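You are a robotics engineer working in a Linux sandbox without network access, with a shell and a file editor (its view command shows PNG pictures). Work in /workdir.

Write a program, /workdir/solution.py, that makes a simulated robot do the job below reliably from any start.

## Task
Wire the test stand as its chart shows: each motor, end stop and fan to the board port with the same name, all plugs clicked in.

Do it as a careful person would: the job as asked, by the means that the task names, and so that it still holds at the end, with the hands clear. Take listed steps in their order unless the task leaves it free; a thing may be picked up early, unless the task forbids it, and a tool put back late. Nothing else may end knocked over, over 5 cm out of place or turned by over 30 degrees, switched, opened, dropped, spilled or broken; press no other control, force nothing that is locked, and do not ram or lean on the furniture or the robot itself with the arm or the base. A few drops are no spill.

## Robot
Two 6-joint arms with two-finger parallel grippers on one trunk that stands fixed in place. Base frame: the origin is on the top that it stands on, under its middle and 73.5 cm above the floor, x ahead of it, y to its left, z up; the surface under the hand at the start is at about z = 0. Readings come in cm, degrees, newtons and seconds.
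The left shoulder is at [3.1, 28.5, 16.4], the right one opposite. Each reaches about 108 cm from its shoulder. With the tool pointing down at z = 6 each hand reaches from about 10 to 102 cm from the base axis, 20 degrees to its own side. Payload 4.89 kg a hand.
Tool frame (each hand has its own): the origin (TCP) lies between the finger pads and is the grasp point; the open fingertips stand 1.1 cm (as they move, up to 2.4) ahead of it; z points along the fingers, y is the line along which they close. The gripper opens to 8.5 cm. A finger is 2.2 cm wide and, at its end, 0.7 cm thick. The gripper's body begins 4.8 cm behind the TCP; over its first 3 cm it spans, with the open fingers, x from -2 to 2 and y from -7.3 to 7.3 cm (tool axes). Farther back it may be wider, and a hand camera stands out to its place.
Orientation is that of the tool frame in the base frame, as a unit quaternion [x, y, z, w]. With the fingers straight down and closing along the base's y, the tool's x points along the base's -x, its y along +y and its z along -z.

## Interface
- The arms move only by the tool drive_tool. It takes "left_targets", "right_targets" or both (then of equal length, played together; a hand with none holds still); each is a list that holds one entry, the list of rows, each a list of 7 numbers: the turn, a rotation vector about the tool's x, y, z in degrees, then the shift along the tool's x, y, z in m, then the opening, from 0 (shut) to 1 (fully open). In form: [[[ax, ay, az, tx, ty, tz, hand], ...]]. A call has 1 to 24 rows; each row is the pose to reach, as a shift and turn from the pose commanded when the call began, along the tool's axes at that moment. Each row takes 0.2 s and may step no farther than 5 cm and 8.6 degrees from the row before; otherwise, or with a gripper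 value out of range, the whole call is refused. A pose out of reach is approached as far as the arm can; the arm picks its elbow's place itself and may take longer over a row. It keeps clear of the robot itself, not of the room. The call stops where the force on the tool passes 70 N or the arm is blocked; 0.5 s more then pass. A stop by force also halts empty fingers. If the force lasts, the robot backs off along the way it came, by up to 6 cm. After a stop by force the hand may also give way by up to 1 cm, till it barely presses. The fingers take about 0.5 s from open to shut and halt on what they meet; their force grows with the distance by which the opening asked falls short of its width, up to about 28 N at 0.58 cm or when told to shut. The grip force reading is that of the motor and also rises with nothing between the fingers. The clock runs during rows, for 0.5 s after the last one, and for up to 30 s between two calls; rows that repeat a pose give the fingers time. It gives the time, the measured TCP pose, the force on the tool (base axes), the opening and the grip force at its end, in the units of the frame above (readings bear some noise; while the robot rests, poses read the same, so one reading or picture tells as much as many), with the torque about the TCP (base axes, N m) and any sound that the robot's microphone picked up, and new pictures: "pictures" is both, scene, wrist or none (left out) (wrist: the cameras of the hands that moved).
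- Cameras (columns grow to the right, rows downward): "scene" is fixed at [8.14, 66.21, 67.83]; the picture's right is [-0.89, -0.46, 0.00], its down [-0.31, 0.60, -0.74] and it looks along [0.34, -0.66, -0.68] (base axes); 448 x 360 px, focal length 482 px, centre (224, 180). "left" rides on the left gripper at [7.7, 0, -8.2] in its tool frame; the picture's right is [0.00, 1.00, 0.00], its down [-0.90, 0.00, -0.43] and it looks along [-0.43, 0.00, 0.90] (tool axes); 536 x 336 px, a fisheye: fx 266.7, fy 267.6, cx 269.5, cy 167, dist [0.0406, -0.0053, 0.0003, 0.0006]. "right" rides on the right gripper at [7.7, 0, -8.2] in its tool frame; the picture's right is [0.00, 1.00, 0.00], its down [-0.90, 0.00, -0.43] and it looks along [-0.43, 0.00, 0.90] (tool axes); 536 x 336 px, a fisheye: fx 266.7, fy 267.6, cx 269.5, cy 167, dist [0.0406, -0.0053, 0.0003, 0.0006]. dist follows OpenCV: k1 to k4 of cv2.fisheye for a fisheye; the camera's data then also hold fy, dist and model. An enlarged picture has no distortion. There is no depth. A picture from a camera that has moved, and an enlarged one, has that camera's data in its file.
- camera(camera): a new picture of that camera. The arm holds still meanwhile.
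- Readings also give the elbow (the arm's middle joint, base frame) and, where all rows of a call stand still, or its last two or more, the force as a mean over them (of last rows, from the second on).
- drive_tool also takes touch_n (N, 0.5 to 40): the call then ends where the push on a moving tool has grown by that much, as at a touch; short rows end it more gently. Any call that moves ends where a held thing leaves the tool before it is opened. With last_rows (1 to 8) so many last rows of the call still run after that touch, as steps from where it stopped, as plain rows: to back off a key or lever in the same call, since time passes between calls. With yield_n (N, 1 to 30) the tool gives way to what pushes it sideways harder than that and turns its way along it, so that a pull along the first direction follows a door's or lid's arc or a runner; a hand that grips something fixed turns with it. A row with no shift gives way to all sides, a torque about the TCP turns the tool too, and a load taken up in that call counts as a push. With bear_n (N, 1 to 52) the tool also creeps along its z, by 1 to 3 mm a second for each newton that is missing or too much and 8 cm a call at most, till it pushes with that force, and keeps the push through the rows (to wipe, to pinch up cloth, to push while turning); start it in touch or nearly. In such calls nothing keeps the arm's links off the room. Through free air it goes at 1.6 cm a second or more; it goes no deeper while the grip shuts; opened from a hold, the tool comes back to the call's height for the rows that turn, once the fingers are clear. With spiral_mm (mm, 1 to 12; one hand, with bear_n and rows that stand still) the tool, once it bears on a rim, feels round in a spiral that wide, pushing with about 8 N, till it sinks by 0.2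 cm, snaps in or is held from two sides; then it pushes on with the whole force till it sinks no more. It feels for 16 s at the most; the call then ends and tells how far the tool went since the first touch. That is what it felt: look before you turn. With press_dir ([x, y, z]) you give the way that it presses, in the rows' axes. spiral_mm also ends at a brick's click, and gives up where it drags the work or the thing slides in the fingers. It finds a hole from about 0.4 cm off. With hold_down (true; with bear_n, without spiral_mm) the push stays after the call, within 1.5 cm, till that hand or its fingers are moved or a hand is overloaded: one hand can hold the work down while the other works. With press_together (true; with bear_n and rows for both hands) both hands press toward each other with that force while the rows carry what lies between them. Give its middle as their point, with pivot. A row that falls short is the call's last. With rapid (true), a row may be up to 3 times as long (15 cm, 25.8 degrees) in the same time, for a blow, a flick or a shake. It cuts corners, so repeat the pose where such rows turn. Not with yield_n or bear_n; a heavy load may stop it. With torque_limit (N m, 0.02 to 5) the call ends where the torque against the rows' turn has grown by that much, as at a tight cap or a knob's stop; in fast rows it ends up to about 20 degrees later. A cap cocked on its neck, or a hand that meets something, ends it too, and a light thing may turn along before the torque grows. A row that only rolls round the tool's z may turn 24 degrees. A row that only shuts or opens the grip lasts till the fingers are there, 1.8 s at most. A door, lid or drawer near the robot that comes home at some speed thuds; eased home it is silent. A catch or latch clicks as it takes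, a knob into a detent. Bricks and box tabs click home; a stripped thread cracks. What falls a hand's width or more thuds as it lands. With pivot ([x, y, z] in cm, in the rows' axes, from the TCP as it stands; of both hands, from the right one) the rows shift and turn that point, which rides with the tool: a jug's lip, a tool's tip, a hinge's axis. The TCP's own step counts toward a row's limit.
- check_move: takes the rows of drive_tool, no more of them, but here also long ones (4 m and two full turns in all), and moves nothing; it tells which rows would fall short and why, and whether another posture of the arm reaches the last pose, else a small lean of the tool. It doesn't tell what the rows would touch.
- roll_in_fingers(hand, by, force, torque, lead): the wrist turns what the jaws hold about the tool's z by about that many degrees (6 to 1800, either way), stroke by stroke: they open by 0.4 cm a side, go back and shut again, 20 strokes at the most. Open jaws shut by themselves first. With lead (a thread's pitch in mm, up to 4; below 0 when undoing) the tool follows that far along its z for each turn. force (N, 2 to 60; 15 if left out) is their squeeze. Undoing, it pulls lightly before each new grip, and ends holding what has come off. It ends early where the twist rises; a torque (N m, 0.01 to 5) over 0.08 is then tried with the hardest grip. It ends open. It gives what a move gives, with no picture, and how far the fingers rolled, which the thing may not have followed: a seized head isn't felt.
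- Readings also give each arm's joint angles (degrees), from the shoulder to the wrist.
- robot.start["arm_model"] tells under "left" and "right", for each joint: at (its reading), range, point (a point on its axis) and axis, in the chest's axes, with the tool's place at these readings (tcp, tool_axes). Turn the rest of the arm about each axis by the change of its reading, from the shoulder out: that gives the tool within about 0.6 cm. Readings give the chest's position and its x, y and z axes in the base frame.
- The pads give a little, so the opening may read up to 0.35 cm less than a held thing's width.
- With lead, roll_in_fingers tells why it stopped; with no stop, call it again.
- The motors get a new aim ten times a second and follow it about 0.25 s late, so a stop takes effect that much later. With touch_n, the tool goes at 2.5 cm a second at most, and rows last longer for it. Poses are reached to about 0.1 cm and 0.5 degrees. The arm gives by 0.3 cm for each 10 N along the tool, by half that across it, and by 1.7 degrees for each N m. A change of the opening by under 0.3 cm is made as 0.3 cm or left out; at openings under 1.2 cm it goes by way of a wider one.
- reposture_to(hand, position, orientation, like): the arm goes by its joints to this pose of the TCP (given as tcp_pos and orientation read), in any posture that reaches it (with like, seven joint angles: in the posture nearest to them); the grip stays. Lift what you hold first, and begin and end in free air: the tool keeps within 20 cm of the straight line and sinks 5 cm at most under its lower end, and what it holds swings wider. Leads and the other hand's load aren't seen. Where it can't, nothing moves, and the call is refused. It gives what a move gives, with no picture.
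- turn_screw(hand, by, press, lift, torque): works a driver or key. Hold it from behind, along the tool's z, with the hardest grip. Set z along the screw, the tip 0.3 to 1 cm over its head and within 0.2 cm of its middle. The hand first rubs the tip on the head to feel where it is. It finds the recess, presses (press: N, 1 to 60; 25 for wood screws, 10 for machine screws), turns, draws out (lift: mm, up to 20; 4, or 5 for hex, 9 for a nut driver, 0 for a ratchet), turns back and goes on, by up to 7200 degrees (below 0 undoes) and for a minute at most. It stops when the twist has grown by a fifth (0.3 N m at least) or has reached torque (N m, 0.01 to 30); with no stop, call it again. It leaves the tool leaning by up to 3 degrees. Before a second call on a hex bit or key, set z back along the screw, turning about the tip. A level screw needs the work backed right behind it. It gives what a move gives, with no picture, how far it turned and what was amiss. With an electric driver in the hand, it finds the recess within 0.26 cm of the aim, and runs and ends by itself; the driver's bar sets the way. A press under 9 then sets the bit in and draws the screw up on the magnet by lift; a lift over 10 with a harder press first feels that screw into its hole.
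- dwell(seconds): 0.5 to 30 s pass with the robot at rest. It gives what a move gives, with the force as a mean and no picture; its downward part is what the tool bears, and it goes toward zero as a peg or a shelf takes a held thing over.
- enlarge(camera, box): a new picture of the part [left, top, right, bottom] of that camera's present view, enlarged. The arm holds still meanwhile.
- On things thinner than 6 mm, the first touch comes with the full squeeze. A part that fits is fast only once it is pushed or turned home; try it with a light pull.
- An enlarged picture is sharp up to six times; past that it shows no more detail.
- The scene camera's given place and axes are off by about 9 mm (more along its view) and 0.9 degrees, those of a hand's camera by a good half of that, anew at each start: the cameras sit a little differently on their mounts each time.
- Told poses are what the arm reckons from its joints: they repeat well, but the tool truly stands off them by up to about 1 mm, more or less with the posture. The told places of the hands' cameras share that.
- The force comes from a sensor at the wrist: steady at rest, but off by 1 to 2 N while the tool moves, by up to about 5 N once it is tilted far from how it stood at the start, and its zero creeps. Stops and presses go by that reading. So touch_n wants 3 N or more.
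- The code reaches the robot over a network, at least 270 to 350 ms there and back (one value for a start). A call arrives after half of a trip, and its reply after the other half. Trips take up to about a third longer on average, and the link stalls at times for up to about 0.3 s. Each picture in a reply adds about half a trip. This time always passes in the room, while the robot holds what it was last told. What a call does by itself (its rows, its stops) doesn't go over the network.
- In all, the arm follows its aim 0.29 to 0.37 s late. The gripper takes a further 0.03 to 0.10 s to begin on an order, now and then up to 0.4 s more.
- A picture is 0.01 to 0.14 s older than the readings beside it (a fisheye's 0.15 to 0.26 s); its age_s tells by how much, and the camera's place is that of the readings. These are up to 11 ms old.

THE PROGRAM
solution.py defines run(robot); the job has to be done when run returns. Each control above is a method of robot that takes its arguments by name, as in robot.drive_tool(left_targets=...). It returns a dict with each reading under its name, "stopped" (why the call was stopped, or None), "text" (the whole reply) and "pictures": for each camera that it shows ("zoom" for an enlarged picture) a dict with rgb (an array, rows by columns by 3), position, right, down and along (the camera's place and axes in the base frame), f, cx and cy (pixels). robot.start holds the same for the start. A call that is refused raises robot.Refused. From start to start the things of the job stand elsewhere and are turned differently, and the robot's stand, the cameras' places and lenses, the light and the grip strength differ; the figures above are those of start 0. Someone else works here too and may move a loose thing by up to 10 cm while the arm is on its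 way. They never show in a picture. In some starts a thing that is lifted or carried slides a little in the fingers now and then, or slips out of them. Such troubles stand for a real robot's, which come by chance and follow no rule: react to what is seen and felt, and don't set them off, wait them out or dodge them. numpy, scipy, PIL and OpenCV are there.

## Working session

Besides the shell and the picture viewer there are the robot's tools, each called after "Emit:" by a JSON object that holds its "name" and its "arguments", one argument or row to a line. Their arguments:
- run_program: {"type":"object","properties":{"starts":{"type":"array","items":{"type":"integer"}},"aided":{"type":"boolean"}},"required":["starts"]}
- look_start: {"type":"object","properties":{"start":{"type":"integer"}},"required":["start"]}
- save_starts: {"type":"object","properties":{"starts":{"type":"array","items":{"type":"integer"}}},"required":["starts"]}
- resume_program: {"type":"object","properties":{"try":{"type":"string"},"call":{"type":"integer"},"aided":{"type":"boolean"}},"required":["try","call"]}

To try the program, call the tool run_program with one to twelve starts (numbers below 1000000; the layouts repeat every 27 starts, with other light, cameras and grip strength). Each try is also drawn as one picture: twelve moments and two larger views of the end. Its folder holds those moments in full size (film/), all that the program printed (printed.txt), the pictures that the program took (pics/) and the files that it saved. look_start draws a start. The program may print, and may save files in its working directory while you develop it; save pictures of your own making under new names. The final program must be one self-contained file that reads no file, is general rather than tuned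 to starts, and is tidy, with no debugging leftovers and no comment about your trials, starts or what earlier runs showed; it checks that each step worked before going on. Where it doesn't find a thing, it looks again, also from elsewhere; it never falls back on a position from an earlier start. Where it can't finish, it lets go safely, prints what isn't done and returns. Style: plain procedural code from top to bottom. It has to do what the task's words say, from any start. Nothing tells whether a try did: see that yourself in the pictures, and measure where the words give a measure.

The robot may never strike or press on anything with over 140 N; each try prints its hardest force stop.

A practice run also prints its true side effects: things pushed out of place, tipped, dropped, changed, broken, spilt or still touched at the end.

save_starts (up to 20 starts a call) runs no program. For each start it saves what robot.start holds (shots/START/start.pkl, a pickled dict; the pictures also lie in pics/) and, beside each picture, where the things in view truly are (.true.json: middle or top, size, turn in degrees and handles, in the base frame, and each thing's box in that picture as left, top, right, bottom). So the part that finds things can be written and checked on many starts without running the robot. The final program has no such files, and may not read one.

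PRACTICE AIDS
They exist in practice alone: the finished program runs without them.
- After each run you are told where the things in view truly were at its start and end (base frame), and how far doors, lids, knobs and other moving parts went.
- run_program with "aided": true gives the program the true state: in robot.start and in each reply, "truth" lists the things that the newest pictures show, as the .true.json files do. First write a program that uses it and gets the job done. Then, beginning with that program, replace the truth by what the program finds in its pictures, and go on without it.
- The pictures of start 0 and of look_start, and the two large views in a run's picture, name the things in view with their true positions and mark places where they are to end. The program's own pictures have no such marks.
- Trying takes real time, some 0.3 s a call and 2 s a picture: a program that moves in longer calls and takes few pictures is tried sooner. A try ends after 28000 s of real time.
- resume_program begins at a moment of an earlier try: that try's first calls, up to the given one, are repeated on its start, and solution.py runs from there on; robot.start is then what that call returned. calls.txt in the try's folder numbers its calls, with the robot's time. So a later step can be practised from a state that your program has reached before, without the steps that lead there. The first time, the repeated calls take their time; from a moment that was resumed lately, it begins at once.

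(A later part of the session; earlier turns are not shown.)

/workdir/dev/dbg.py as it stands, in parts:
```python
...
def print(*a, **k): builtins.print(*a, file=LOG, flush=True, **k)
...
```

Emit:
{"name": "run_program", "arguments": {
  "starts": [239,266,240,218,222,231,232,217,228,229,225,236]
}}

```text
start 239: the program ran to its end; ended at 1634 s after 856 calls; force stops 0; side effects: none; picture: runs/043_start239/film.png
truly, at the start (base frame, cm): red fan lead middle [25.1, -0.6, 0.2]; red lead plug middle [34.7, 0.7, 0.6], turned -94.0 degrees; red lead plug middle [34.4, -3.1, 0.6], turned -94.0 degrees; yellow end stop lead middle [19.9, -29.3, 0.4]; yellow lead plug middle [30.1, -31.2, 0.6], turned -109.0 degrees; yellow lead plug middle [27.0, -34.7, 0.6], turned -109.0 degrees; black motor lead middle [21.2, -8.6, 0.2]; black lead plug middle [30.6, -6.8, 0.6], turned -91.0 degrees; black lead plug middle [30.6, -10.6, 0.6], turned -91.0 degrees; black motor lead middle [29.6, 21.6, 0.2]; black lead plug middle [39.1, 20.1, 0.6], turned -111.0 degrees; black lead plug middle [37.7, 16.5, 0.6], turned -111.0 degrees; black motor lead middle [29.2, -18.5, 0.2]; black lead plug middle [37.6, -17.5, 0.6], turned -71.0 degrees; black lead plug middle [38.8, -21.0, 0.6], turned -71.0 degrees; black motor lead middle [24.9, -41.1, 0.2]
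truly, at the end (base frame, cm): red fan lead middle [34.6, 8.8, 1.7]; red lead plug middle [42.6, 18.4, 3.0], turned -90.0 degrees; red lead plug middle [42.6, -0.8, 3.0], turned -91.0 degrees; yellow end stop lead middle [34.4, -28.8, 1.6]; yellow lead plug middle [42.6, -20.0, 3.0], turned -89.0 degrees; yellow lead plug middle [42.7, -37.8, 3.0], turned -91.0 degrees; black motor lead middle [33.9, -3.1, 1.5]; black lead plug middle [42.6, 4.4, 3.0], turned -88.0 degrees; black lead plug middle [42.6, -10.4, 3.0], turned -90.0 degrees; black motor lead middle [34.1, 0.9, 1.6]; black lead plug middle [42.6, 9.2, 3.0], turned -90.0 degrees; black lead plug middle [42.6, -7.2, 3.0], turned -91.0 degrees; black motor lead middle [34.4, -19.9, 1.4]; black lead plug middle [42.6, -13.6, 3.0], turned -89.0 degrees; black lead plug middle [42.7, -28.4, 3.0], turned -90.0 degrees; black motor lead middle [34.2, -25.0, 1.6]
All leads are wired and clicked in.

start 266: the program ran to its end; ended at 1430 s after 773 calls; force stops 0; side effects: none; picture: runs/043_start266/film.png
truly, at the start (base frame, cm): red fan lead middle [25.1, -0.6, 0.2]; red lead plug middle [34.7, 0.7, 0.6], turned -94.0 degrees; red lead plug middle [34.4, -3.1, 0.6], turned -94.0 degrees; yellow end stop lead middle [19.9, -29.3, 0.4]; yellow lead plug middle [30.1, -31.2, 0.6], turned -109.0 degrees; yellow lead plug middle [27.0, -34.7, 0.6], turned -109.0 degrees; black motor lead middle [21.2, -8.6, 0.2]; black lead plug middle [30.6, -6.8, 0.6], turned -91.0 degrees; black lead plug middle [30.6, -10.6, 0.6], turned -91.0 degrees; black motor lead middle [29.6, 21.6, 0.2]; black lead plug middle [39.1, 20.1, 0.6], turned -111.0 degrees; black lead plug middle [37.7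, 16.5, 0.6], turned -111.0 degrees; black motor lead middle [29.2, -18.5, 0.2]; black lead plug middle [37.6, -17.5, 0.6], turned -71.0 degrees; black lead plug middle [38.8, -21.0, 0.6], turned -71.0 degrees; black motor lead middle [24.9, -41.1, 0.2]
truly, at the end (base frame, cm): red fan lead middle [34.5, 8.7, 1.7]; red lead plug middle [42.6, 18.4, 3.0], turned -90.0 degrees; red lead plug middle [42.6, -0.8, 3.0], turned -90.0 degrees; yellow end stop lead middle [34.3, -28.8, 1.6]; yellow lead plug middle [42.5, -20.0, 3.0], turned -89.0 degrees; yellow lead plug middle [42.6, -37.8, 3.0], turned -91.0 degrees; black motor lead middle [33.9, -3.0, 1.5]; black lead plug middle [42.6, 4.4, 3.0], turned -89.0 degrees; black lead plug middle [42.6, -10.4, 3.0], turned -91.0 degrees; black motor lead middle [34.1, 0.9, 1.6]; black lead plug middle [42.6, 9.2, 3.0], turned -90.0 degrees; black lead plug middle [42.6, -7.1, 3.0], turned -91.0 degrees; black motor lead middle [34.3, -19.8, 1.4]; black lead plug middle [42.6, -13.6, 3.0], turned -89.0 degrees; black lead plug middle [42.6, -28.3, 3.0], turned -94.0 degrees; black motor lead middle [34.1, -25.0, 1.5]
All leads are wired and clicked in.

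start 240: the program ran to its end; ended at 1628 s after 839 calls; force stops 0; side effects: none; picture: runs/043_start240/film.png
truly, at the start (base frame, cm): red fan lead middle [18.4, 10.6, 0.3]; red lead plug middle [27.6, 8.9, 0.6], turned -110.0 degrees; red lead plug middle [27.0, 6.6, 0.6], turned -105.0 degrees; yellow end stop lead middle [19.1, -25.1, 0.4]; yellow lead plug middle [26.2, -19.1, 0.6], turned -65.0 degrees; yellow lead plug middle [28.3, -21.9, 0.6], turned -62.0 degrees; black motor lead middle [24.1, 4.1, 0.2]; black lead plug middle [33.8, 4.9, 0.6], turned -103.0 degrees; black lead plug middle [33.0, 1.2, 0.6], turned -103.0 degrees; black motor lead middle [24.6, 32.0, 0.2]; black lead plug middle [34.2, 31.5, 0.6], turned -105.0 degrees; black lead plug middle [33.2, 27.8, 0.6], turned -105.0 degrees; black motor lead middle [29.5, -8.1, 0.2]; black lead plug middle [38.9, -7.5, 0.6], turned -92.0 degrees; black lead plug middle [38.7, -11.3, 0.6], turned -92.0 degrees; black motor lead middle [23.3, -28.3, 0.2]
truly, at the end (base frame, cm): red fan lead middle [39.0, 19.8, 2.9]; red lead plug middle [42.6, 9.2, 3.0], turned 89.0 degrees; red lead plug middle [42.6, 28.4, 3.0], turned 90.0 degrees; yellow end stop lead middle [34.4, -18.8, 1.6]; yellow lead plug middle [42.6, -10.0, 3.0], turned -90.0 degrees; yellow lead plug middle [42.6, -27.8, 3.0], turned -90.0 degrees; black motor lead middle [34.0, 6.7, 1.4]; black lead plug middle [42.6, 14.4, 3.0], turned -89.0 degrees; black lead plug middle [42.6, -0.4, 3.0], turned -90.0 degrees; black motor lead middle [34.2, 10.9, 1.6]; black lead plug middle [42.6, 19.2, 3.0], turned -90.0 degrees; black lead plug middle [42.6, 2.8, 3.0], turned -91.0 degrees; black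 motor lead middle [34.0, -10.8, 1.5]; black lead plug middle [42.6, -3.6, 3.0], turned -90.0 degrees; black lead plug middle [42.6, -18.4, 3.0], turned -90.0 degrees; black motor lead middle [34.1, -15.0, 1.6]
All leads are wired and clicked in.

start 218: the program ran to its end; ended at 1579 s after 836 calls; force stops 0; side effects: none; picture: runs/043_start218/film.png
truly, at the start (base frame, cm): red fan lead middle [23.4, 11.6, 0.2]; red lead plug middle [33.0, 12.4, 0.6], turned -97.0 degrees; red lead plug middle [32.5, 8.6, 0.6], turned -97.0 degrees; yellow end stop lead middle [21.8, -15.9, 0.2]; yellow lead plug middle [30.8, -19.1, 0.6], turned -121.0 degrees; yellow lead plug middle [28.8, -22.4, 0.6], turned -121.0 degrees; black motor lead middle [28.6, 0.8, 0.2]; black lead plug middle [37.9, 3.1, 0.6], turned -87.0 degrees; black lead plug middle [38.1, -0.7, 0.6], turned -87.0 degrees; black motor lead middle [24.7, 23.3, 0.3]; black lead plug middle [32.2, 29.5, 0.6], turned -61.0 degrees; black lead plug middle [33.8, 26.0, 0.6], turned -60.0 degrees; black motor lead middle [20.9, -6.6, 0.2]; black lead plug middle [29.7, -2.6, 0.6], turned -77.0 degrees; black lead plug middle [30.5, -6.3, 0.6], turned -77.0 degrees; black motor lead middle [24.5, -31.2, 0.2]
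truly, at the end (base frame, cm): red fan lead middle [34.5, 18.8, 1.7]; red lead plug middle [42.6, 28.4, 3.0], turned -90.0 degrees; red lead plug middle [42.5, 9.2, 3.0], turned -91.0 degrees; yellow end stop lead middle [34.4, -18.8, 1.6]; yellow lead plug middle [42.6, -10.0, 3.0], turned -89.0 degrees; yellow lead plug middle [42.6, -27.8, 3.0], turned -91.0 degrees; black motor lead middle [34.0, 7.1, 1.4]; black lead plug middle [42.6, 14.4, 3.0], turned -90.0 degrees; black lead plug middle [42.6, -0.4, 3.0], turned -91.0 degrees; black motor lead middle [34.1, 11.0, 1.7]; black lead plug middle [42.6, 19.2, 3.0], turned -90.0 degrees; black lead plug middle [42.6, 2.8, 3.1], turned -91.0 degrees; black motor lead middle [34.0, -11.1, 1.5]; black lead plug middle [42.6, -3.6, 3.0], turned -89.0 degrees; black lead plug middle [42.6, -18.4, 3.0], turned -90.0 degrees; black motor lead middle [34.1, -15.1, 1.6]
All leads are wired and clicked in.

start 222: the program ran to its end; ended at 1514 s after 755 calls; force stops 0; side effects: none; picture: runs/043_start222/film.png
truly, at the start (base frame, cm): red fan lead middle [30.0, 14.1, 0.2]; red lead plug middle [39.5, 15.4, 0.6], turned -94.0 degrees; red lead plug middle [39.3, 11.6, 0.6], turned -93.0 degrees; yellow end stop lead middle [25.1, -17.6, 0.4]; yellow lead plug middle [33.9, -21.9, 0.6], turned -128.0 degrees; yellow lead plug middle [31.2, -24.8, 0.6], turned -123.0 degrees; black motor lead middle [24.8, -0.5, 0.4]; black lead plug middle [33.6, 4.2, 0.6], turned -70.0 degrees; black lead plug middle [33.9, 0.6, 0.6], turned -72.0 degrees; black motor lead middle [21.1, 26.4, 0.2]; black lead plug middle [30.7, 25.5, 0.6], turned -106.0 degrees; black lead plug middle [29.6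, 21.9, 0.6], turned -106.0 degrees; black motor lead middle [25.7, -5.9, 0.3]; black lead plug middle [35.0, -4.9, 0.6], turned -96.0 degrees; black lead plug middle [35.1, -8.7, 0.6], turned -96.0 degrees; black motor lead middle [25.7, -32.3, 0.2]
truly, at the end (base frame, cm): red fan lead middle [34.5, 18.9, 1.8]; red lead plug middle [42.6, 28.4, 3.0], turned -90.0 degrees; red lead plug middle [42.6, 9.2, 3.0], turned -90.0 degrees; yellow end stop lead middle [34.6, -17.9, 1.5]; yellow lead plug middle [42.6, -10.0, 3.0], turned -90.0 degrees; yellow lead plug middle [42.5, -27.7, 3.0], turned -94.0 degrees; black motor lead middle [34.0, 6.7, 1.4]; black lead plug middle [42.6, 14.4, 3.0], turned -89.0 degrees; black lead plug middle [42.6, -0.4, 3.0], turned -91.0 degrees; black motor lead middle [34.1, 10.9, 1.6]; black lead plug middle [42.6, 19.2, 3.0], turned -89.0 degrees; black lead plug middle [42.6, 2.8, 3.0], turned -91.0 degrees; black motor lead middle [33.9, -11.2, 1.5]; black lead plug middle [42.6, -3.7, 3.0], turned -88.0 degrees; black lead plug middle [42.6, -18.4, 3.0], turned -91.0 degrees; black motor lead middle [34.2, -15.7, 1.5]
All leads are wired and clicked in.

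start 231: the program ran to its end; ended at 2559 s after 1257 calls; force stops 0; side effects: none; picture: runs/043_start231/film.png
truly, at the start (base frame, cm): red fan lead middle [19.8, 10.7, 0.2]; red lead plug middle [29.5, 10.4, 0.6], turned -100.0 degrees; red lead plug middle [28.6, 7.3, 0.6], turned -102.0 degrees; yellow end stop lead middle [29.6, -27.0, 0.4]; yellow lead plug middle [38.0, -22.2, 0.6], turned -72.0 degrees; yellow lead plug middle [38.9, -25.7, 0.6], turned -69.0 degrees; black motor lead middle [29.4, 5.3, 0.2]; black lead plug middle [39.0, 7.8, 0.6], turned -108.0 degrees; black lead plug middle [37.8, 4.2, 0.6], turned -108.0 degrees; black motor lead middle [24.9, 26.3, 0.2]; black lead plug middle [34.4, 27.1, 0.6], turned -96.0 degrees; black lead plug middle [34.0, 23.3, 0.6], turned -96.0 degrees; black motor lead middle [29.5, -5.5, 0.2]; black lead plug middle [38.8, -8.0, 0.6], turned -116.0 degrees; black lead plug middle [37.1, -11.4, 0.6], turned -116.0 degrees; black motor lead middle [25.3, -32.5, 0.3]
truly, at the end (base frame, cm): red fan lead middle [34.5, 18.8, 1.8]; red lead plug middle [42.6, 28.4, 3.0], turned -89.0 degrees; red lead plug middle [42.6, 9.2, 3.0], turned -90.0 degrees; yellow end stop lead middle [34.4, -19.0, 1.4]; yellow lead plug middle [42.6, -10.1, 3.0], turned -87.0 degrees; yellow lead plug middle [42.6, -27.8, 3.0], turned -90.0 degrees; black motor lead middle [34.2, 5.8, 1.4]; black lead plug middle [42.5, 14.4, 3.0], turned -89.0 degrees; black lead plug middle [42.6, -0.4, 3.0], turned -90.0 degrees; black motor lead middle [34.1, 10.9, 1.6]; black lead plug middle [42.6, 19.2, 3.0], turned -90.0 degrees; black lead plug middle [42.6, 2.8, 3.0], turned -90.0 degrees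; black motor lead middle [34.0, -11.1, 1.3]; black lead plug middle [42.6, -3.6, 3.0], turned -90.0 degrees; black lead plug middle [42.6, -18.4, 3.0], turned -90.0 degrees; black motor lead middle [34.5, -13.5, 1.6]
All leads are wired and clicked in.

start 232: the program ran to its end; ended at 1575 s after 811 calls; force stops 0; side effects: none; picture: runs/043_start232/film.png
truly, at the start (base frame, cm): red fan lead middle [29.1, 6.2, 0.4]; red lead plug middle [36.8, 11.8, 0.6], turned -71.0 degrees; red lead plug middle [38.7, 8.0, 0.6], turned -65.0 degrees; yellow end stop lead middle [18.9, -24.3, 0.2]; yellow lead plug middle [26.7, -18.8, 0.6], turned -66.0 degrees; yellow lead plug middle [28.3, -22.3, 0.6], turned -66.0 degrees; black motor lead middle [27.0, 4.6, 0.3]; black lead plug middle [36.5, 4.1, 0.6], turned -107.0 degrees; black lead plug middle [35.6, 0.2, 0.6], turned -103.0 degrees; black motor lead middle [19.3, 23.3, 0.2]; black lead plug middle [27.8, 27.6, 0.6], turned -75.0 degrees; black lead plug middle [28.9, 23.9, 0.6], turned -75.0 degrees; black motor lead middle [21.5, -6.3, 0.2]; black lead plug middle [31.1, -5.7, 0.6], turned -97.0 degrees; black lead plug middle [30.6, -9.4, 0.6], turned -97.0 degrees; black motor lead middle [24.4, -32.6, 0.2]
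truly, at the end (base frame, cm): red fan lead middle [34.7, 18.5, 1.7]; red lead plug middle [42.6, 28.4, 3.0], turned -90.0 degrees; red lead plug middle [42.6, 9.2, 3.0], turned -90.0 degrees; yellow end stop lead middle [34.4, -18.8, 1.6]; yellow lead plug middle [42.6, -10.0, 3.0], turned -90.0 degrees; yellow lead plug middle [42.6, -27.8, 3.0], turned -91.0 degrees; black motor lead middle [34.0, 6.6, 1.4]; black lead plug middle [42.6, 14.4, 3.0], turned -89.0 degrees; black lead plug middle [42.6, -0.4, 3.0], turned -91.0 degrees; black motor lead middle [34.1, 11.0, 1.6]; black lead plug middle [42.6, 19.2, 3.0], turned -90.0 degrees; black lead plug middle [42.6, 2.8, 3.0], turned -91.0 degrees; black motor lead middle [34.0, -11.1, 1.4]; black lead plug middle [42.6, -3.6, 3.0], turned -89.0 degrees; black lead plug middle [42.6, -18.4, 3.0], turned -90.0 degrees; black motor lead middle [34.1, -15.0, 1.6]
All leads are wired and clicked in.

start 217: the program ran to its end; ended at 1556 s after 820 calls; force stops 0; side effects: none; picture: runs/043_start217/film.png
truly, at the start (base frame, cm): red fan lead middle [20.9, 10.3, 0.4]; red lead plug middle [30.3, 12.7, 0.6], turned -85.0 degrees; red lead plug middle [30.4, 8.9, 0.6], turned -86.0 degrees; yellow end stop lead middle [20.0, -26.3, 0.3]; yellow lead plug middle [28.1, -21.8, 0.6], turned -75.0 degrees; yellow lead plug middle [29.8, -25.2, 0.6], turned -75.0 degrees; black motor lead middle [25.0, 4.8, 0.3]; black lead plug middle [34.3, 3.4, 0.6], turned -109.0 degrees; black lead plug middle [33.4, -0.1, 0.6], turned -109.0 degrees; black motor lead middle [28.1, 30.2, 0.2]; black lead plug middle [37.4, 32.8, 0.6], turned -86.0 degrees; black lead plug middle [37.7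, 29.0, 0.6], turned -86.0 degrees; black motor lead middle [28.0, -3.2, 0.2]; black lead plug middle [37.5, -4.4, 0.6], turned -108.0 degrees; black lead plug middle [36.3, -8.0, 0.6], turned -108.0 degrees; black motor lead middle [13.0, -24.5, 0.2]
truly, at the end (base frame, cm): red fan lead middle [34.6, 19.1, 1.8]; red lead plug middle [42.6, 28.4, 3.0], turned -90.0 degrees; red lead plug middle [42.6, 9.2, 3.0], turned -90.0 degrees; yellow end stop lead middle [34.3, -18.8, 1.6]; yellow lead plug middle [42.6, -10.0, 3.0], turned -90.0 degrees; yellow lead plug middle [42.6, -27.8, 3.0], turned -91.0 degrees; black motor lead middle [33.9, 7.1, 1.4]; black lead plug middle [42.6, 14.4, 3.0], turned -90.0 degrees; black lead plug middle [42.6, -0.4, 3.0], turned -92.0 degrees; black motor lead middle [34.1, 10.9, 1.6]; black lead plug middle [42.6, 19.2, 3.0], turned -89.0 degrees; black lead plug middle [42.6, 2.8, 3.0], turned -91.0 degrees; black motor lead middle [34.0, -11.1, 1.5]; black lead plug middle [42.6, -3.6, 3.0], turned -90.0 degrees; black lead plug middle [42.6, -18.4, 3.0], turned -91.0 degrees; black motor lead middle [34.1, -15.0, 1.6]
All leads are wired and clicked in.

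start 228: the program ran to its end; ended at 1790 s after 963 calls; force stops 0; side effects: none; picture: runs/043_start228/film.png
truly, at the start (base frame, cm): red fan lead middle [26.8, 20.1, 0.2]; red lead plug middle [36.4, 21.4, 0.6], turned -94.0 degrees; red lead plug middle [36.1, 17.6, 0.6], turned -94.0 degrees; yellow end stop lead middle [29.6, -8.2, 0.3]; yellow lead plug middle [39.0, -10.2, 0.6], turned -113.0 degrees; yellow lead plug middle [37.4, -13.6, 0.6], turned -113.0 degrees; black motor lead middle [20.5, 12.6, 0.2]; black lead plug middle [30.1, 13.8, 0.6], turned -94.0 degrees; black lead plug middle [29.8, 10.0, 0.6], turned -94.0 degrees; black motor lead middle [27.0, 34.8, 0.4]; black lead plug middle [34.2, 40.9, 0.6], turned -67.0 degrees; black lead plug middle [36.5, 37.0, 0.6], turned -65.0 degrees; black motor lead middle [29.9, 6.2, 0.2]; black lead plug middle [37.1, 12.6, 0.6], turned -62.0 degrees; black lead plug middle [38.9, 9.3, 0.6], turned -62.0 degrees; black motor lead middle [24.9, -26.6, 0.2]
truly, at the end (base frame, cm): red fan lead middle [34.5, 28.8, 1.7]; red lead plug middle [42.6, 38.4, 3.0], turned -90.0 degrees; red lead plug middle [42.5, 19.2, 3.0], turned -90.0 degrees; yellow end stop lead middle [34.4, -8.8, 1.6]; yellow lead plug middle [42.6, 0.0, 3.0], turned -90.0 degrees; yellow lead plug middle [42.6, -17.8, 3.0], turned -90.0 degrees; black motor lead middle [34.0, 16.9, 1.4]; black lead plug middle [42.6, 24.4, 3.0], turned -89.0 degrees; black lead plug middle [42.6, 9.6, 3.0], turned -91.0 degrees; black motor lead middle [34.1, 20.9, 1.6]; black lead plug middle [42.6, 29.2, 3.0], turned -90.0 degrees; black lead plug middle [42.6, 12.8, 3.0], turned -91.0 degrees; black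 motor lead middle [34.0, -1.3, 1.5]; black lead plug middle [42.6, 6.4, 3.0], turned -88.0 degrees; black lead plug middle [42.6, -8.4, 3.0], turned -91.0 degrees; black motor lead middle [34.1, -5.0, 1.6]
All leads are wired and clicked in.

start 229: the program ran to its end; ended at 1618 s after 848 calls; force stops 0; side effects: none; picture: runs/043_start229/film.png
truly, at the start (base frame, cm): red fan lead middle [21.2, 7.0, 0.3]; red lead plug middle [30.8, 7.8, 0.6], turned -96.0 degrees; red lead plug middle [30.3, 3.9, 0.6], turned -95.0 degrees; yellow end stop lead middle [22.7, -24.3, 0.2]; yellow lead plug middle [32.2, -22.6, 0.6], turned -91.0 degrees; yellow lead plug middle [32.1, -26.4, 0.6], turned -91.0 degrees; black motor lead middle [27.1, 2.1, 0.4]; black lead plug middle [36.7, 0.0, 0.6], turned -123.0 degrees; black lead plug middle [34.6, -3.3, 0.6], turned -123.0 degrees; black motor lead middle [29.7, 23.7, 0.2]; black lead plug middle [39.1, 25.6, 0.6], turned -90.0 degrees; black lead plug middle [39.1, 21.8, 0.6], turned -90.0 degrees; black motor lead middle [29.7, -10.7, 0.2]; black lead plug middle [38.8, -8.1, 0.6], turned -84.0 degrees; black lead plug middle [39.2, -11.9, 0.6], turned -84.0 degrees; black motor lead middle [24.4, -37.5, 0.2]
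truly, at the end (base frame, cm): red fan lead middle [34.5, 13.8, 1.7]; red lead plug middle [42.5, 23.4, 3.0], turned -90.0 degrees; red lead plug middle [42.6, 4.2, 3.0], turned -90.0 degrees; yellow end stop lead middle [34.3, -23.8, 1.6]; yellow lead plug middle [42.6, -15.0, 3.0], turned -89.0 degrees; yellow lead plug middle [42.6, -32.8, 3.0], turned -91.0 degrees; black motor lead middle [34.1, 1.4, 1.4]; black lead plug middle [42.6, 9.4, 3.0], turned -89.0 degrees; black lead plug middle [42.6, -5.4, 3.0], turned -91.0 degrees; black motor lead middle [34.1, 5.8, 1.6]; black lead plug middle [42.5, 14.2, 3.0], turned -90.0 degrees; black lead plug middle [42.6, -2.2, 3.0], turned -90.0 degrees; black motor lead middle [34.0, -16.1, 1.5]; black lead plug middle [42.6, -8.6, 3.0], turned -89.0 degrees; black lead plug middle [42.6, -23.4, 3.0], turned -91.0 degrees; black motor lead middle [34.1, -19.9, 1.6]
All leads are wired and clicked in.

start 225: the program ran to its end; ended at 1502 s after 782 calls; force stops 0; side effects: none; picture: runs/043_start225/film.png
truly, at the start (base frame, cm): red fan lead middle [27.9, 11.9, 0.2]; red lead plug middle [36.4, 16.4, 0.6], turned -74.0 degrees; red lead plug middle [37.5, 12.7, 0.6], turned -74.0 degrees; yellow end stop lead middle [29.3, -25.2, 0.2]; yellow lead plug middle [37.5, -20.2, 0.6], turned -70.0 degrees; yellow lead plug middle [38.8, -23.8, 0.6], turned -70.0 degrees; black motor lead middle [23.4, 4.6, 0.2]; black lead plug middle [31.9, 9.6, 0.6], turned -70.0 degrees; black lead plug middle [32.7, 5.9, 0.6], turned -70.0 degrees; black motor lead middle [17.8, 27.7, 0.2]; black lead plug middle [26.8, 31.1, 0.6], turned -81.0 degrees; black lead plug middle [27.4, 27.3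, 0.6], turned -81.0 degrees; black motor lead middle [20.4, -2.3, 0.2]; black lead plug middle [29.3, -0.2, 0.6], turned -86.0 degrees; black lead plug middle [30.2, -3.4, 0.6], turned -91.0 degrees; black motor lead middle [20.3, -26.9, 0.3]
truly, at the end (base frame, cm): red fan lead middle [34.5, 23.8, 1.8]; red lead plug middle [42.5, 33.4, 3.0], turned -90.0 degrees; red lead plug middle [42.6, 14.2, 3.0], turned -90.0 degrees; yellow end stop lead middle [34.4, -13.8, 1.6]; yellow lead plug middle [42.6, -5.0, 3.0], turned -89.0 degrees; yellow lead plug middle [42.6, -22.8, 3.0], turned -91.0 degrees; black motor lead middle [33.9, 12.0, 1.5]; black lead plug middle [42.6, 19.4, 3.0], turned -89.0 degrees; black lead plug middle [42.6, 4.6, 3.0], turned -91.0 degrees; black motor lead middle [34.1, 15.9, 1.6]; black lead plug middle [42.6, 24.2, 3.0], turned -90.0 degrees; black lead plug middle [42.6, 7.8, 3.0], turned -90.0 degrees; black motor lead middle [33.9, -6.1, 1.4]; black lead plug middle [42.5, 1.3, 3.0], turned -88.0 degrees; black lead plug middle [42.6, -13.4, 3.0], turned -90.0 degrees; black motor lead middle [34.1, -10.0, 1.6]
All leads are wired and clicked in.

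start 236: the program ran to its end; ended at 1440 s after 752 calls; force stops 0; side effects: none; picture: runs/043_start236/film.png
truly, at the start (base frame, cm): red fan lead middle [27.2, 7.6, 0.2]; red lead plug middle [36.0, 10.6, 0.6], turned -86.0 degrees; red lead plug middle [37.1, 6.9, 0.6], turned -86.0 degrees; yellow end stop lead middle [27.7, -21.2, 0.2]; yellow lead plug middle [37.2, -22.6, 0.6], turned -110.0 degrees; yellow lead plug middle [35.9, -26.2, 0.6], turned -110.0 degrees; black motor lead middle [29.1, 1.6, 0.2]; black lead plug middle [38.5, 3.4, 0.6], turned -91.0 degrees; black lead plug middle [38.5, -0.4, 0.6], turned -91.0 degrees; black motor lead middle [19.3, 25.8, 0.2]; black lead plug middle [28.9, 27.0, 0.6], turned -95.0 degrees; black lead plug middle [28.6, 23.2, 0.6], turned -95.0 degrees; black motor lead middle [21.3, -10.7, 0.4]; black lead plug middle [29.5, -5.7, 0.6], turned -70.0 degrees; black lead plug middle [30.8, -9.4, 0.7], turned -70.0 degrees; black motor lead middle [23.9, -34.2, 0.2]
truly, at the end (base frame, cm): red fan lead middle [34.5, 18.8, 1.8]; red lead plug middle [42.5, 28.4, 3.0], turned -90.0 degrees; red lead plug middle [42.6, 9.2, 3.0], turned -90.0 degrees; yellow end stop lead middle [34.4, -18.8, 1.6]; yellow lead plug middle [42.6, -10.0, 3.0], turned -89.0 degrees; yellow lead plug middle [42.6, -27.8, 3.0], turned -91.0 degrees; black motor lead middle [33.9, 6.8, 1.5]; black lead plug middle [42.5, 14.3, 3.0], turned -86.0 degrees; black lead plug middle [42.6, -0.4, 3.0], turned -91.0 degrees; black motor lead middle [34.1, 10.9, 1.7]; black lead plug middle [42.6, 19.2, 3.0], turned -89.0 degrees; black lead plug middle [42.6, 2.8, 3.0], turned -91.0 degrees; black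 motor lead middle [33.9, -11.2, 1.4]; black lead plug middle [42.6, -3.6, 3.0], turned -89.0 degrees; black lead plug middle [42.6, -18.4, 3.0], turned -90.0 degrees; black motor lead middle [34.1, -15.0, 1.6]
All leads are wired and clicked in.
```

```bash
cd /workdir; cmp solution.py dev/final_043.py && python dev/fin.py 043
```

```text
(no output)
```

View /workdir/v/a.png

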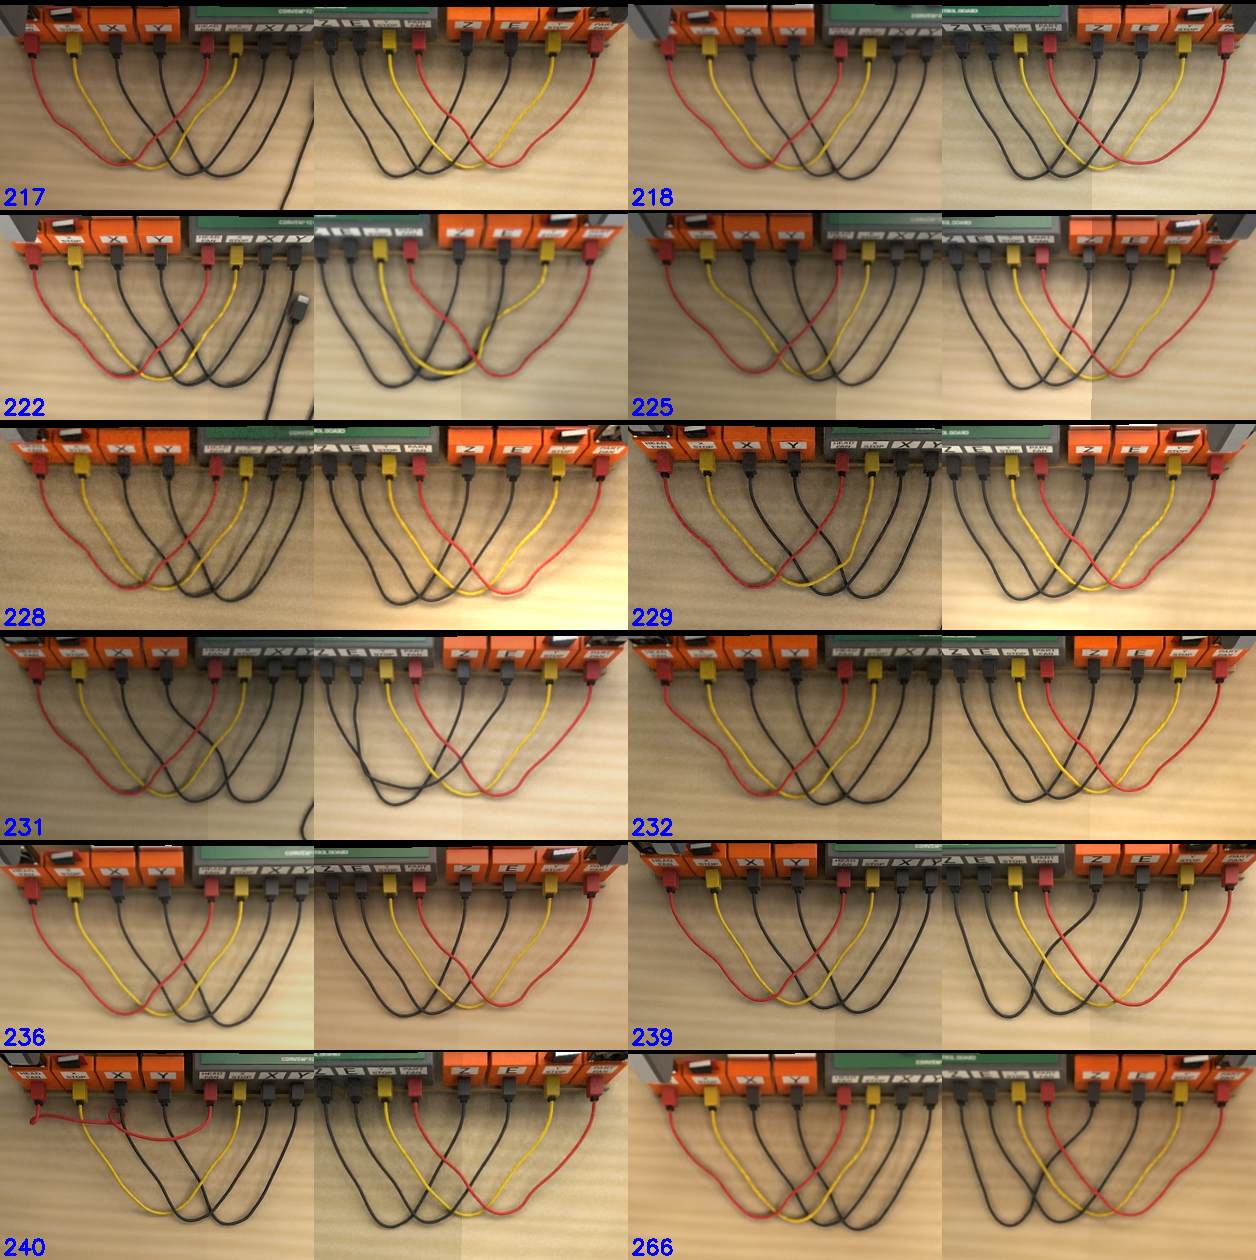

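```bash
cd /workdir; python dev/seq.py 043_start231 16 36; cp v/a.png v/b.png; python dev/seq.py 043_start231 36 56
```

```text
45 surveys
45 surveys
```

View /workdir/v/b.png

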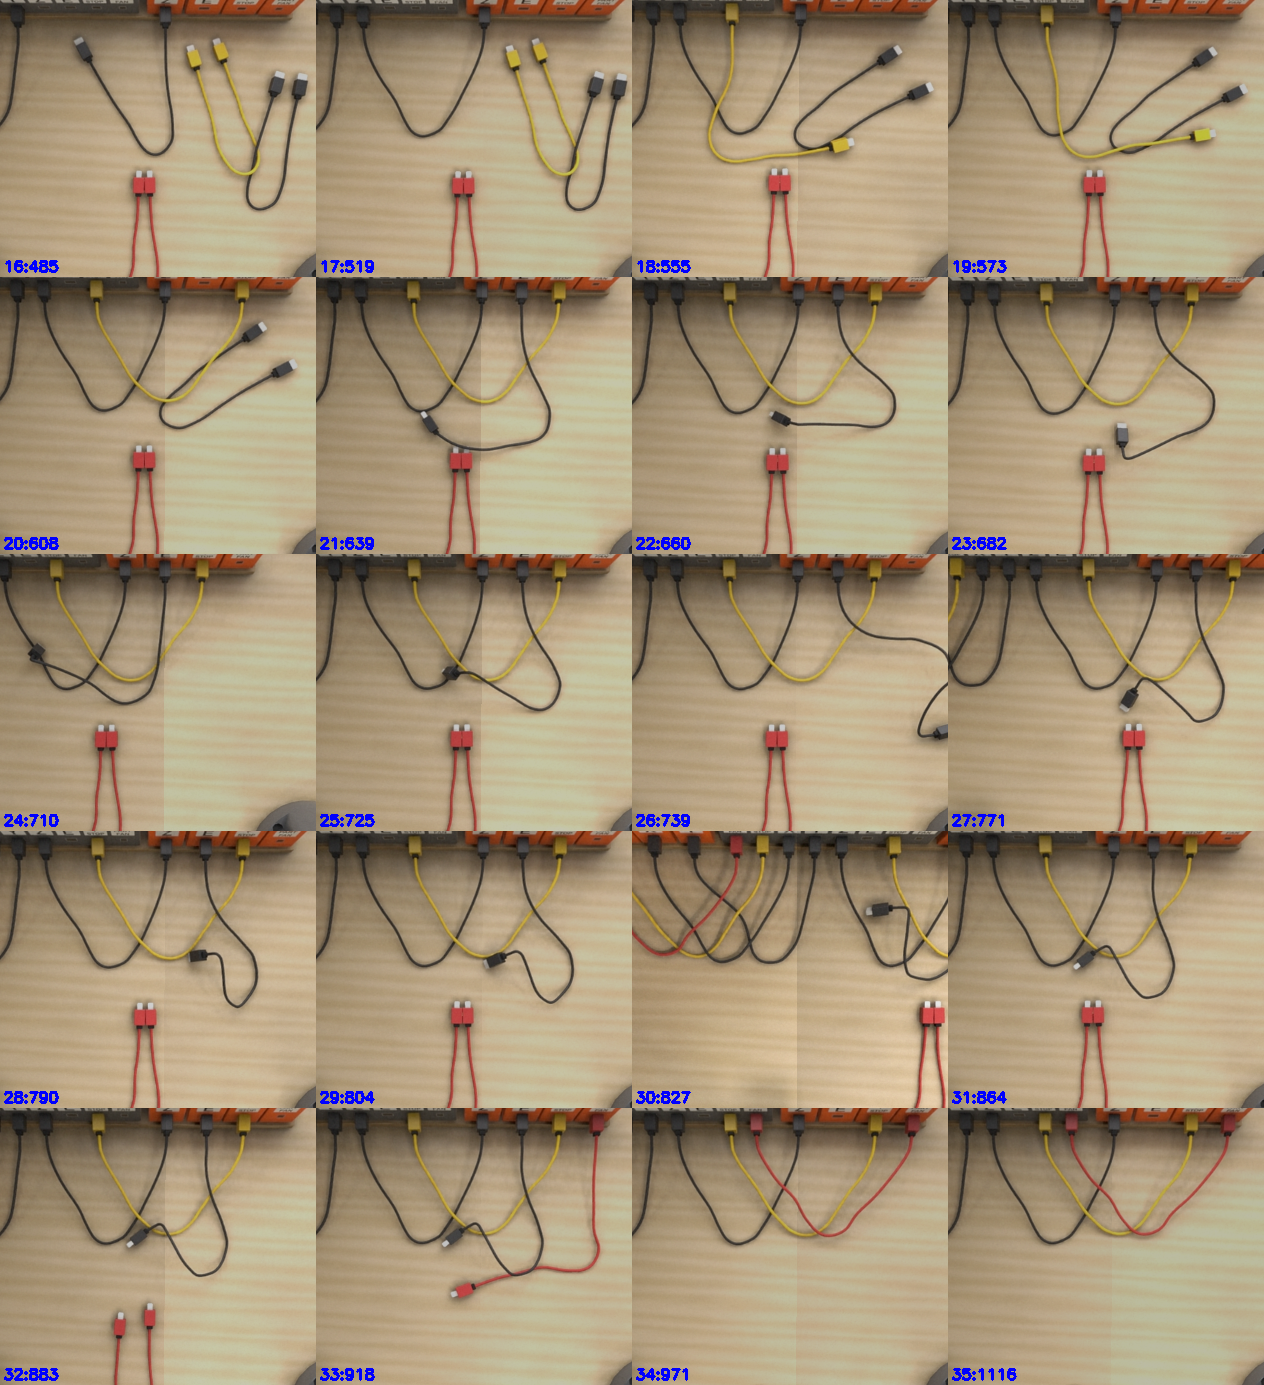

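View /workdir/v/a.png

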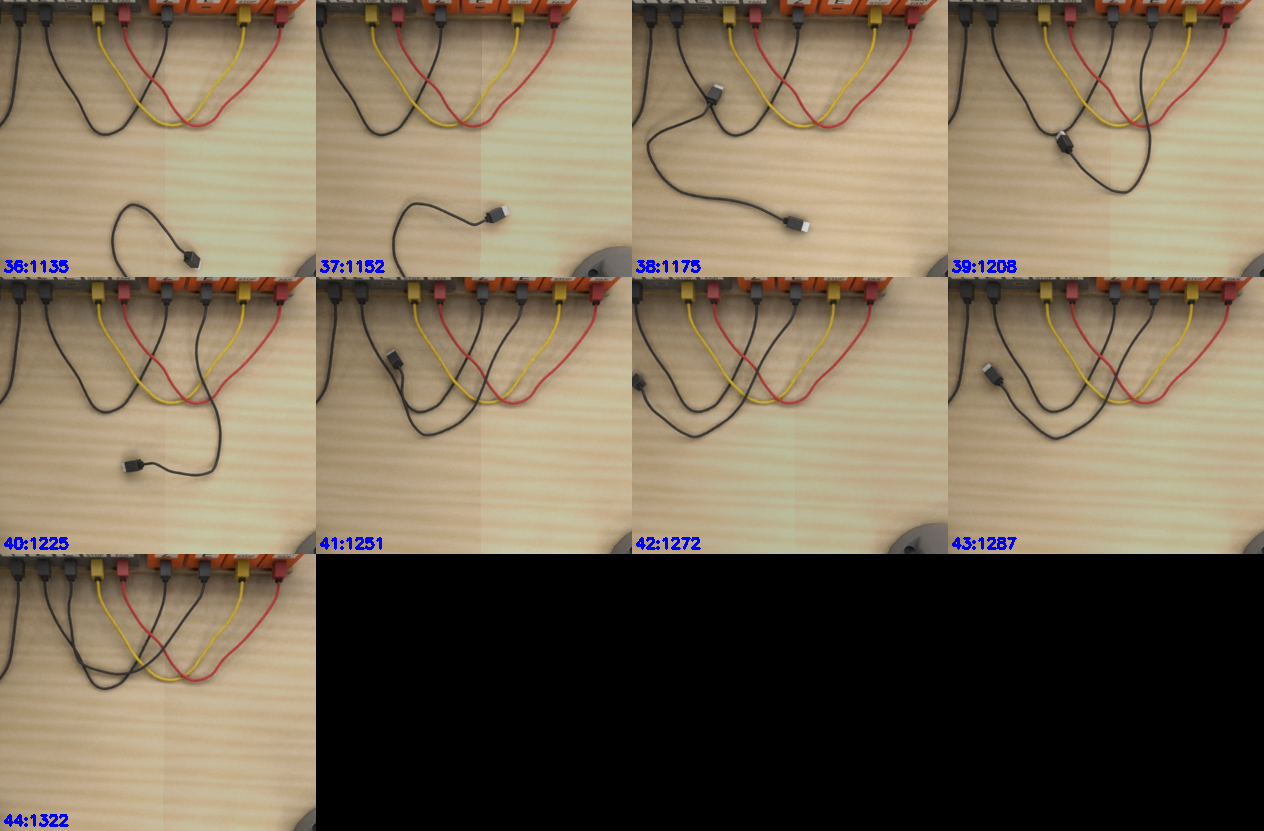

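```bash
cd /workdir; python - <<'EOF'
import glob,json
d='runs/043_start231'
calls=[l.split() for l in open(d+'/calls.txt')]
en=[i for i,c in enumerate(calls) if c[3]=='enlarge']
fs=sorted(glob.glob(d+'/pics/*_zoom.png'),key=lambda f:int(f.split('/')[-1].split('_')[0]))
no=[int(f.split('/')[-1].split('_')[0]) for f in fs]; print(len(en),len(no))
m=dict(zip(en,no))
def show(lo,hi):
    a,b=en[no.index(lo)],en[no.index(hi)]
    print(lo,hi,' '.join((f'[{m[i]}]' if i in m else 'c' if calls[i][3]=='check_move' else f'{float(calls[i][1])-float(calls[i-1][1]):.1f}') for i in range(a,b+1)),'| calls',a+1,b+1)
for lo,hi in ((608,639),(639,660),(660,682),(682,710),(710,725),(725,739),(739,771),(918,971),(971,1116),(1116,1135),(1208,1225),(1225,1251),(1251,1272),(1272,1287)): show(lo,hi)
import cv2,numpy as np
sel=[n for n in no if 640<n<712 or 919<n<973]; print(sel)
ims=[]
for n in sel:
    i=cv2.resize(cv2.imread(f'{d}/pics/{n:03d}_zoom.png'),(300,300),interpolation=cv2.INTER_AREA); cv2.putText(i,str(n),(3,16),0,0.6,(255,0,0),2); ims.append(i)
while len(ims)%4: ims.append(ims[0]*0)
cv2.imwrite('v/a.png',np.vstack([np.hstack(ims[k:k+4]) for k in range(0,len(ims),4)]))
EOF
```

```text
156 156
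608 639 [608] [609] c c c 2.7 [614] 3.2 1.5 1.4 1.5 2.5 1.5 32.8 10.4 1.4 [625] 1.9 1.4 1.4 1.3 1.4 1.4 1.4 1.4 1.4 2.2 2.3 1.4 3.0 [639] | calls 555 585
639 660 [639] [640] c c 2.3 [644] 3.4 1.3 1.5 1.4 2.6 1.4 c c 20.9 1.4 2.2 2.3 1.6 3.8 [660] | calls 585 605
660 682 [660] [661] c c 2.4 [665] 3.3 1.4 1.4 1.4 2.6 1.8 c c 21.1 1.4 2.2 2.2 1.7 3.6 1.4 [682] | calls 605 626
682 710 [682] [683] c c 2.2 [687] 3.0 1.3 1.4 1.4 2.6 1.4 11.3 1.4 1.4 1.4 [698] 2.6 1.4 1.4 [702] 4.3 2.6 1.4 2.2 2.2 1.6 2.8 [710] | calls 626 654
710 725 [710] [711] c c 3.6 2.6 1.5 5.6 2.0 1.4 2.2 2.3 1.5 3.3 [725] | calls 654 668
725 739 [725] [726] c c 3.8 2.7 1.4 5.7 2.1 1.4 2.3 2.2 1.7 3.2 [739] | calls 668 682
739 771 [739] [740] c 3.4 1.3 1.5 1.4 2.6 1.4 1.4 1.4 1.4 1.4 2.0 38.9 2.1 [756] 2.2 1.3 1.4 1.4 1.4 1.4 1.4 1.5 1.4 1.5 2.3 2.2 1.5 3.2 [771] | calls 682 713
918 971 [918] [919] c c 2.5 [923] 4.2 1.4 1.4 1.4 2.6 1.4 6.5 4.4 1.4 1.4 [934] 2.0 1.3 1.4 1.4 1.4 1.4 1.3 1.4 1.4 1.5 1.3 1.4 1.9 2.3 2.2 1.4 3.0 [952] [954] c c 3.6 1.4 1.4 1.4 2.6 1.7 4.3 1.4 2.0 1.4 2.3 2.2 1.7 4.0 [971] | calls 856 908
971 1116 [971] [972] 5.7 3.2 1.4 1.7 1.4 1.3 1.6 1.4 1.3 1.5 1.4 1.4 1.4 1.5 1.4 2.2 2.2 1.5 2.0 3.2 1.4 1.6 1.5 1.3 1.4 1.4 1.4 1.3 1.4 1.5 1.4 1.4 1.4 2.2 2.3 1.3 2.0 3.3 1.4 1.7 1.4 1.4 1.4 1.4 1.4 1.4 1.4 2.2 2.2 1.4 2.0 3.2 1.4 1.7 1.4 1.4 1.3 1.4 1.4 1.4 1.4 1.5 1.3 1.5 1.4 2.3 2.2 1.4 2.2 3.1 1.4 1.7 1.3 1.4 1.4 1.4 1.4 1.5 1.4 1.4 1.4 1.4 1.5 2.2 2.2 1.4 2.0 3.2 1.4 1.7 1.4 1.3 1.4 1.5 1.5 1.4 1.4 1.4 1.4 1.6 2.2 1.4 2.2 2.2 1.5 2.0 3.2 1.4 1.6 1.5 1.4 1.4 1.4 1.4 1.4 1.4 1.4 1.4 1.4 1.5 2.3 2.2 1.4 2.0 3.2 1.4 1.7 1.4 1.3 1.5 1.3 1.4 1.5 1.4 1.3 1.5 1.4 2.2 2.2 1.4 3.3 [1116] | calls 908 1051
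1116 1135 [1116] [1117] c c c 3.8 1.5 1.3 1.4 2.8 1.4 5.7 2.0 1.4 2.2 2.3 1.6 3.0 [1135] | calls 1051 1069
1208 1225 [1208] [1209] c c 3.6 1.4 1.4 1.4 2.7 1.4 4.1 2.1 1.4 2.2 2.2 1.7 3.0 [1225] | calls 1141 1158
1225 1251 [1225] [1226] c c 2.5 [1230] 4.2 1.3 1.4 1.4 2.7 1.4 7.6 4.3 1.4 1.3 1.5 [1243] 4.3 2.5 1.4 2.3 2.3 1.6 3.0 [1251] | calls 1158 1183
1251 1272 [1251] [1252] c c 2.4 [1256] 3.4 2.6 1.4 5.5 1.4 1.4 1.4 [1264] 5.9 2.5 1.4 2.3 2.3 1.6 3.2 [1272] | calls 1183 1204
1272 1287 [1272] [1273] c c 3.7 1.3 1.6 1.3 2.7 1.3 1.5 2.2 2.3 1.6 3.1 [1287] | calls 1204 1219
[644, 660, 661, 665, 682, 683, 687, 698, 702, 710, 711, 923, 934, 952, 954, 971, 972]
```

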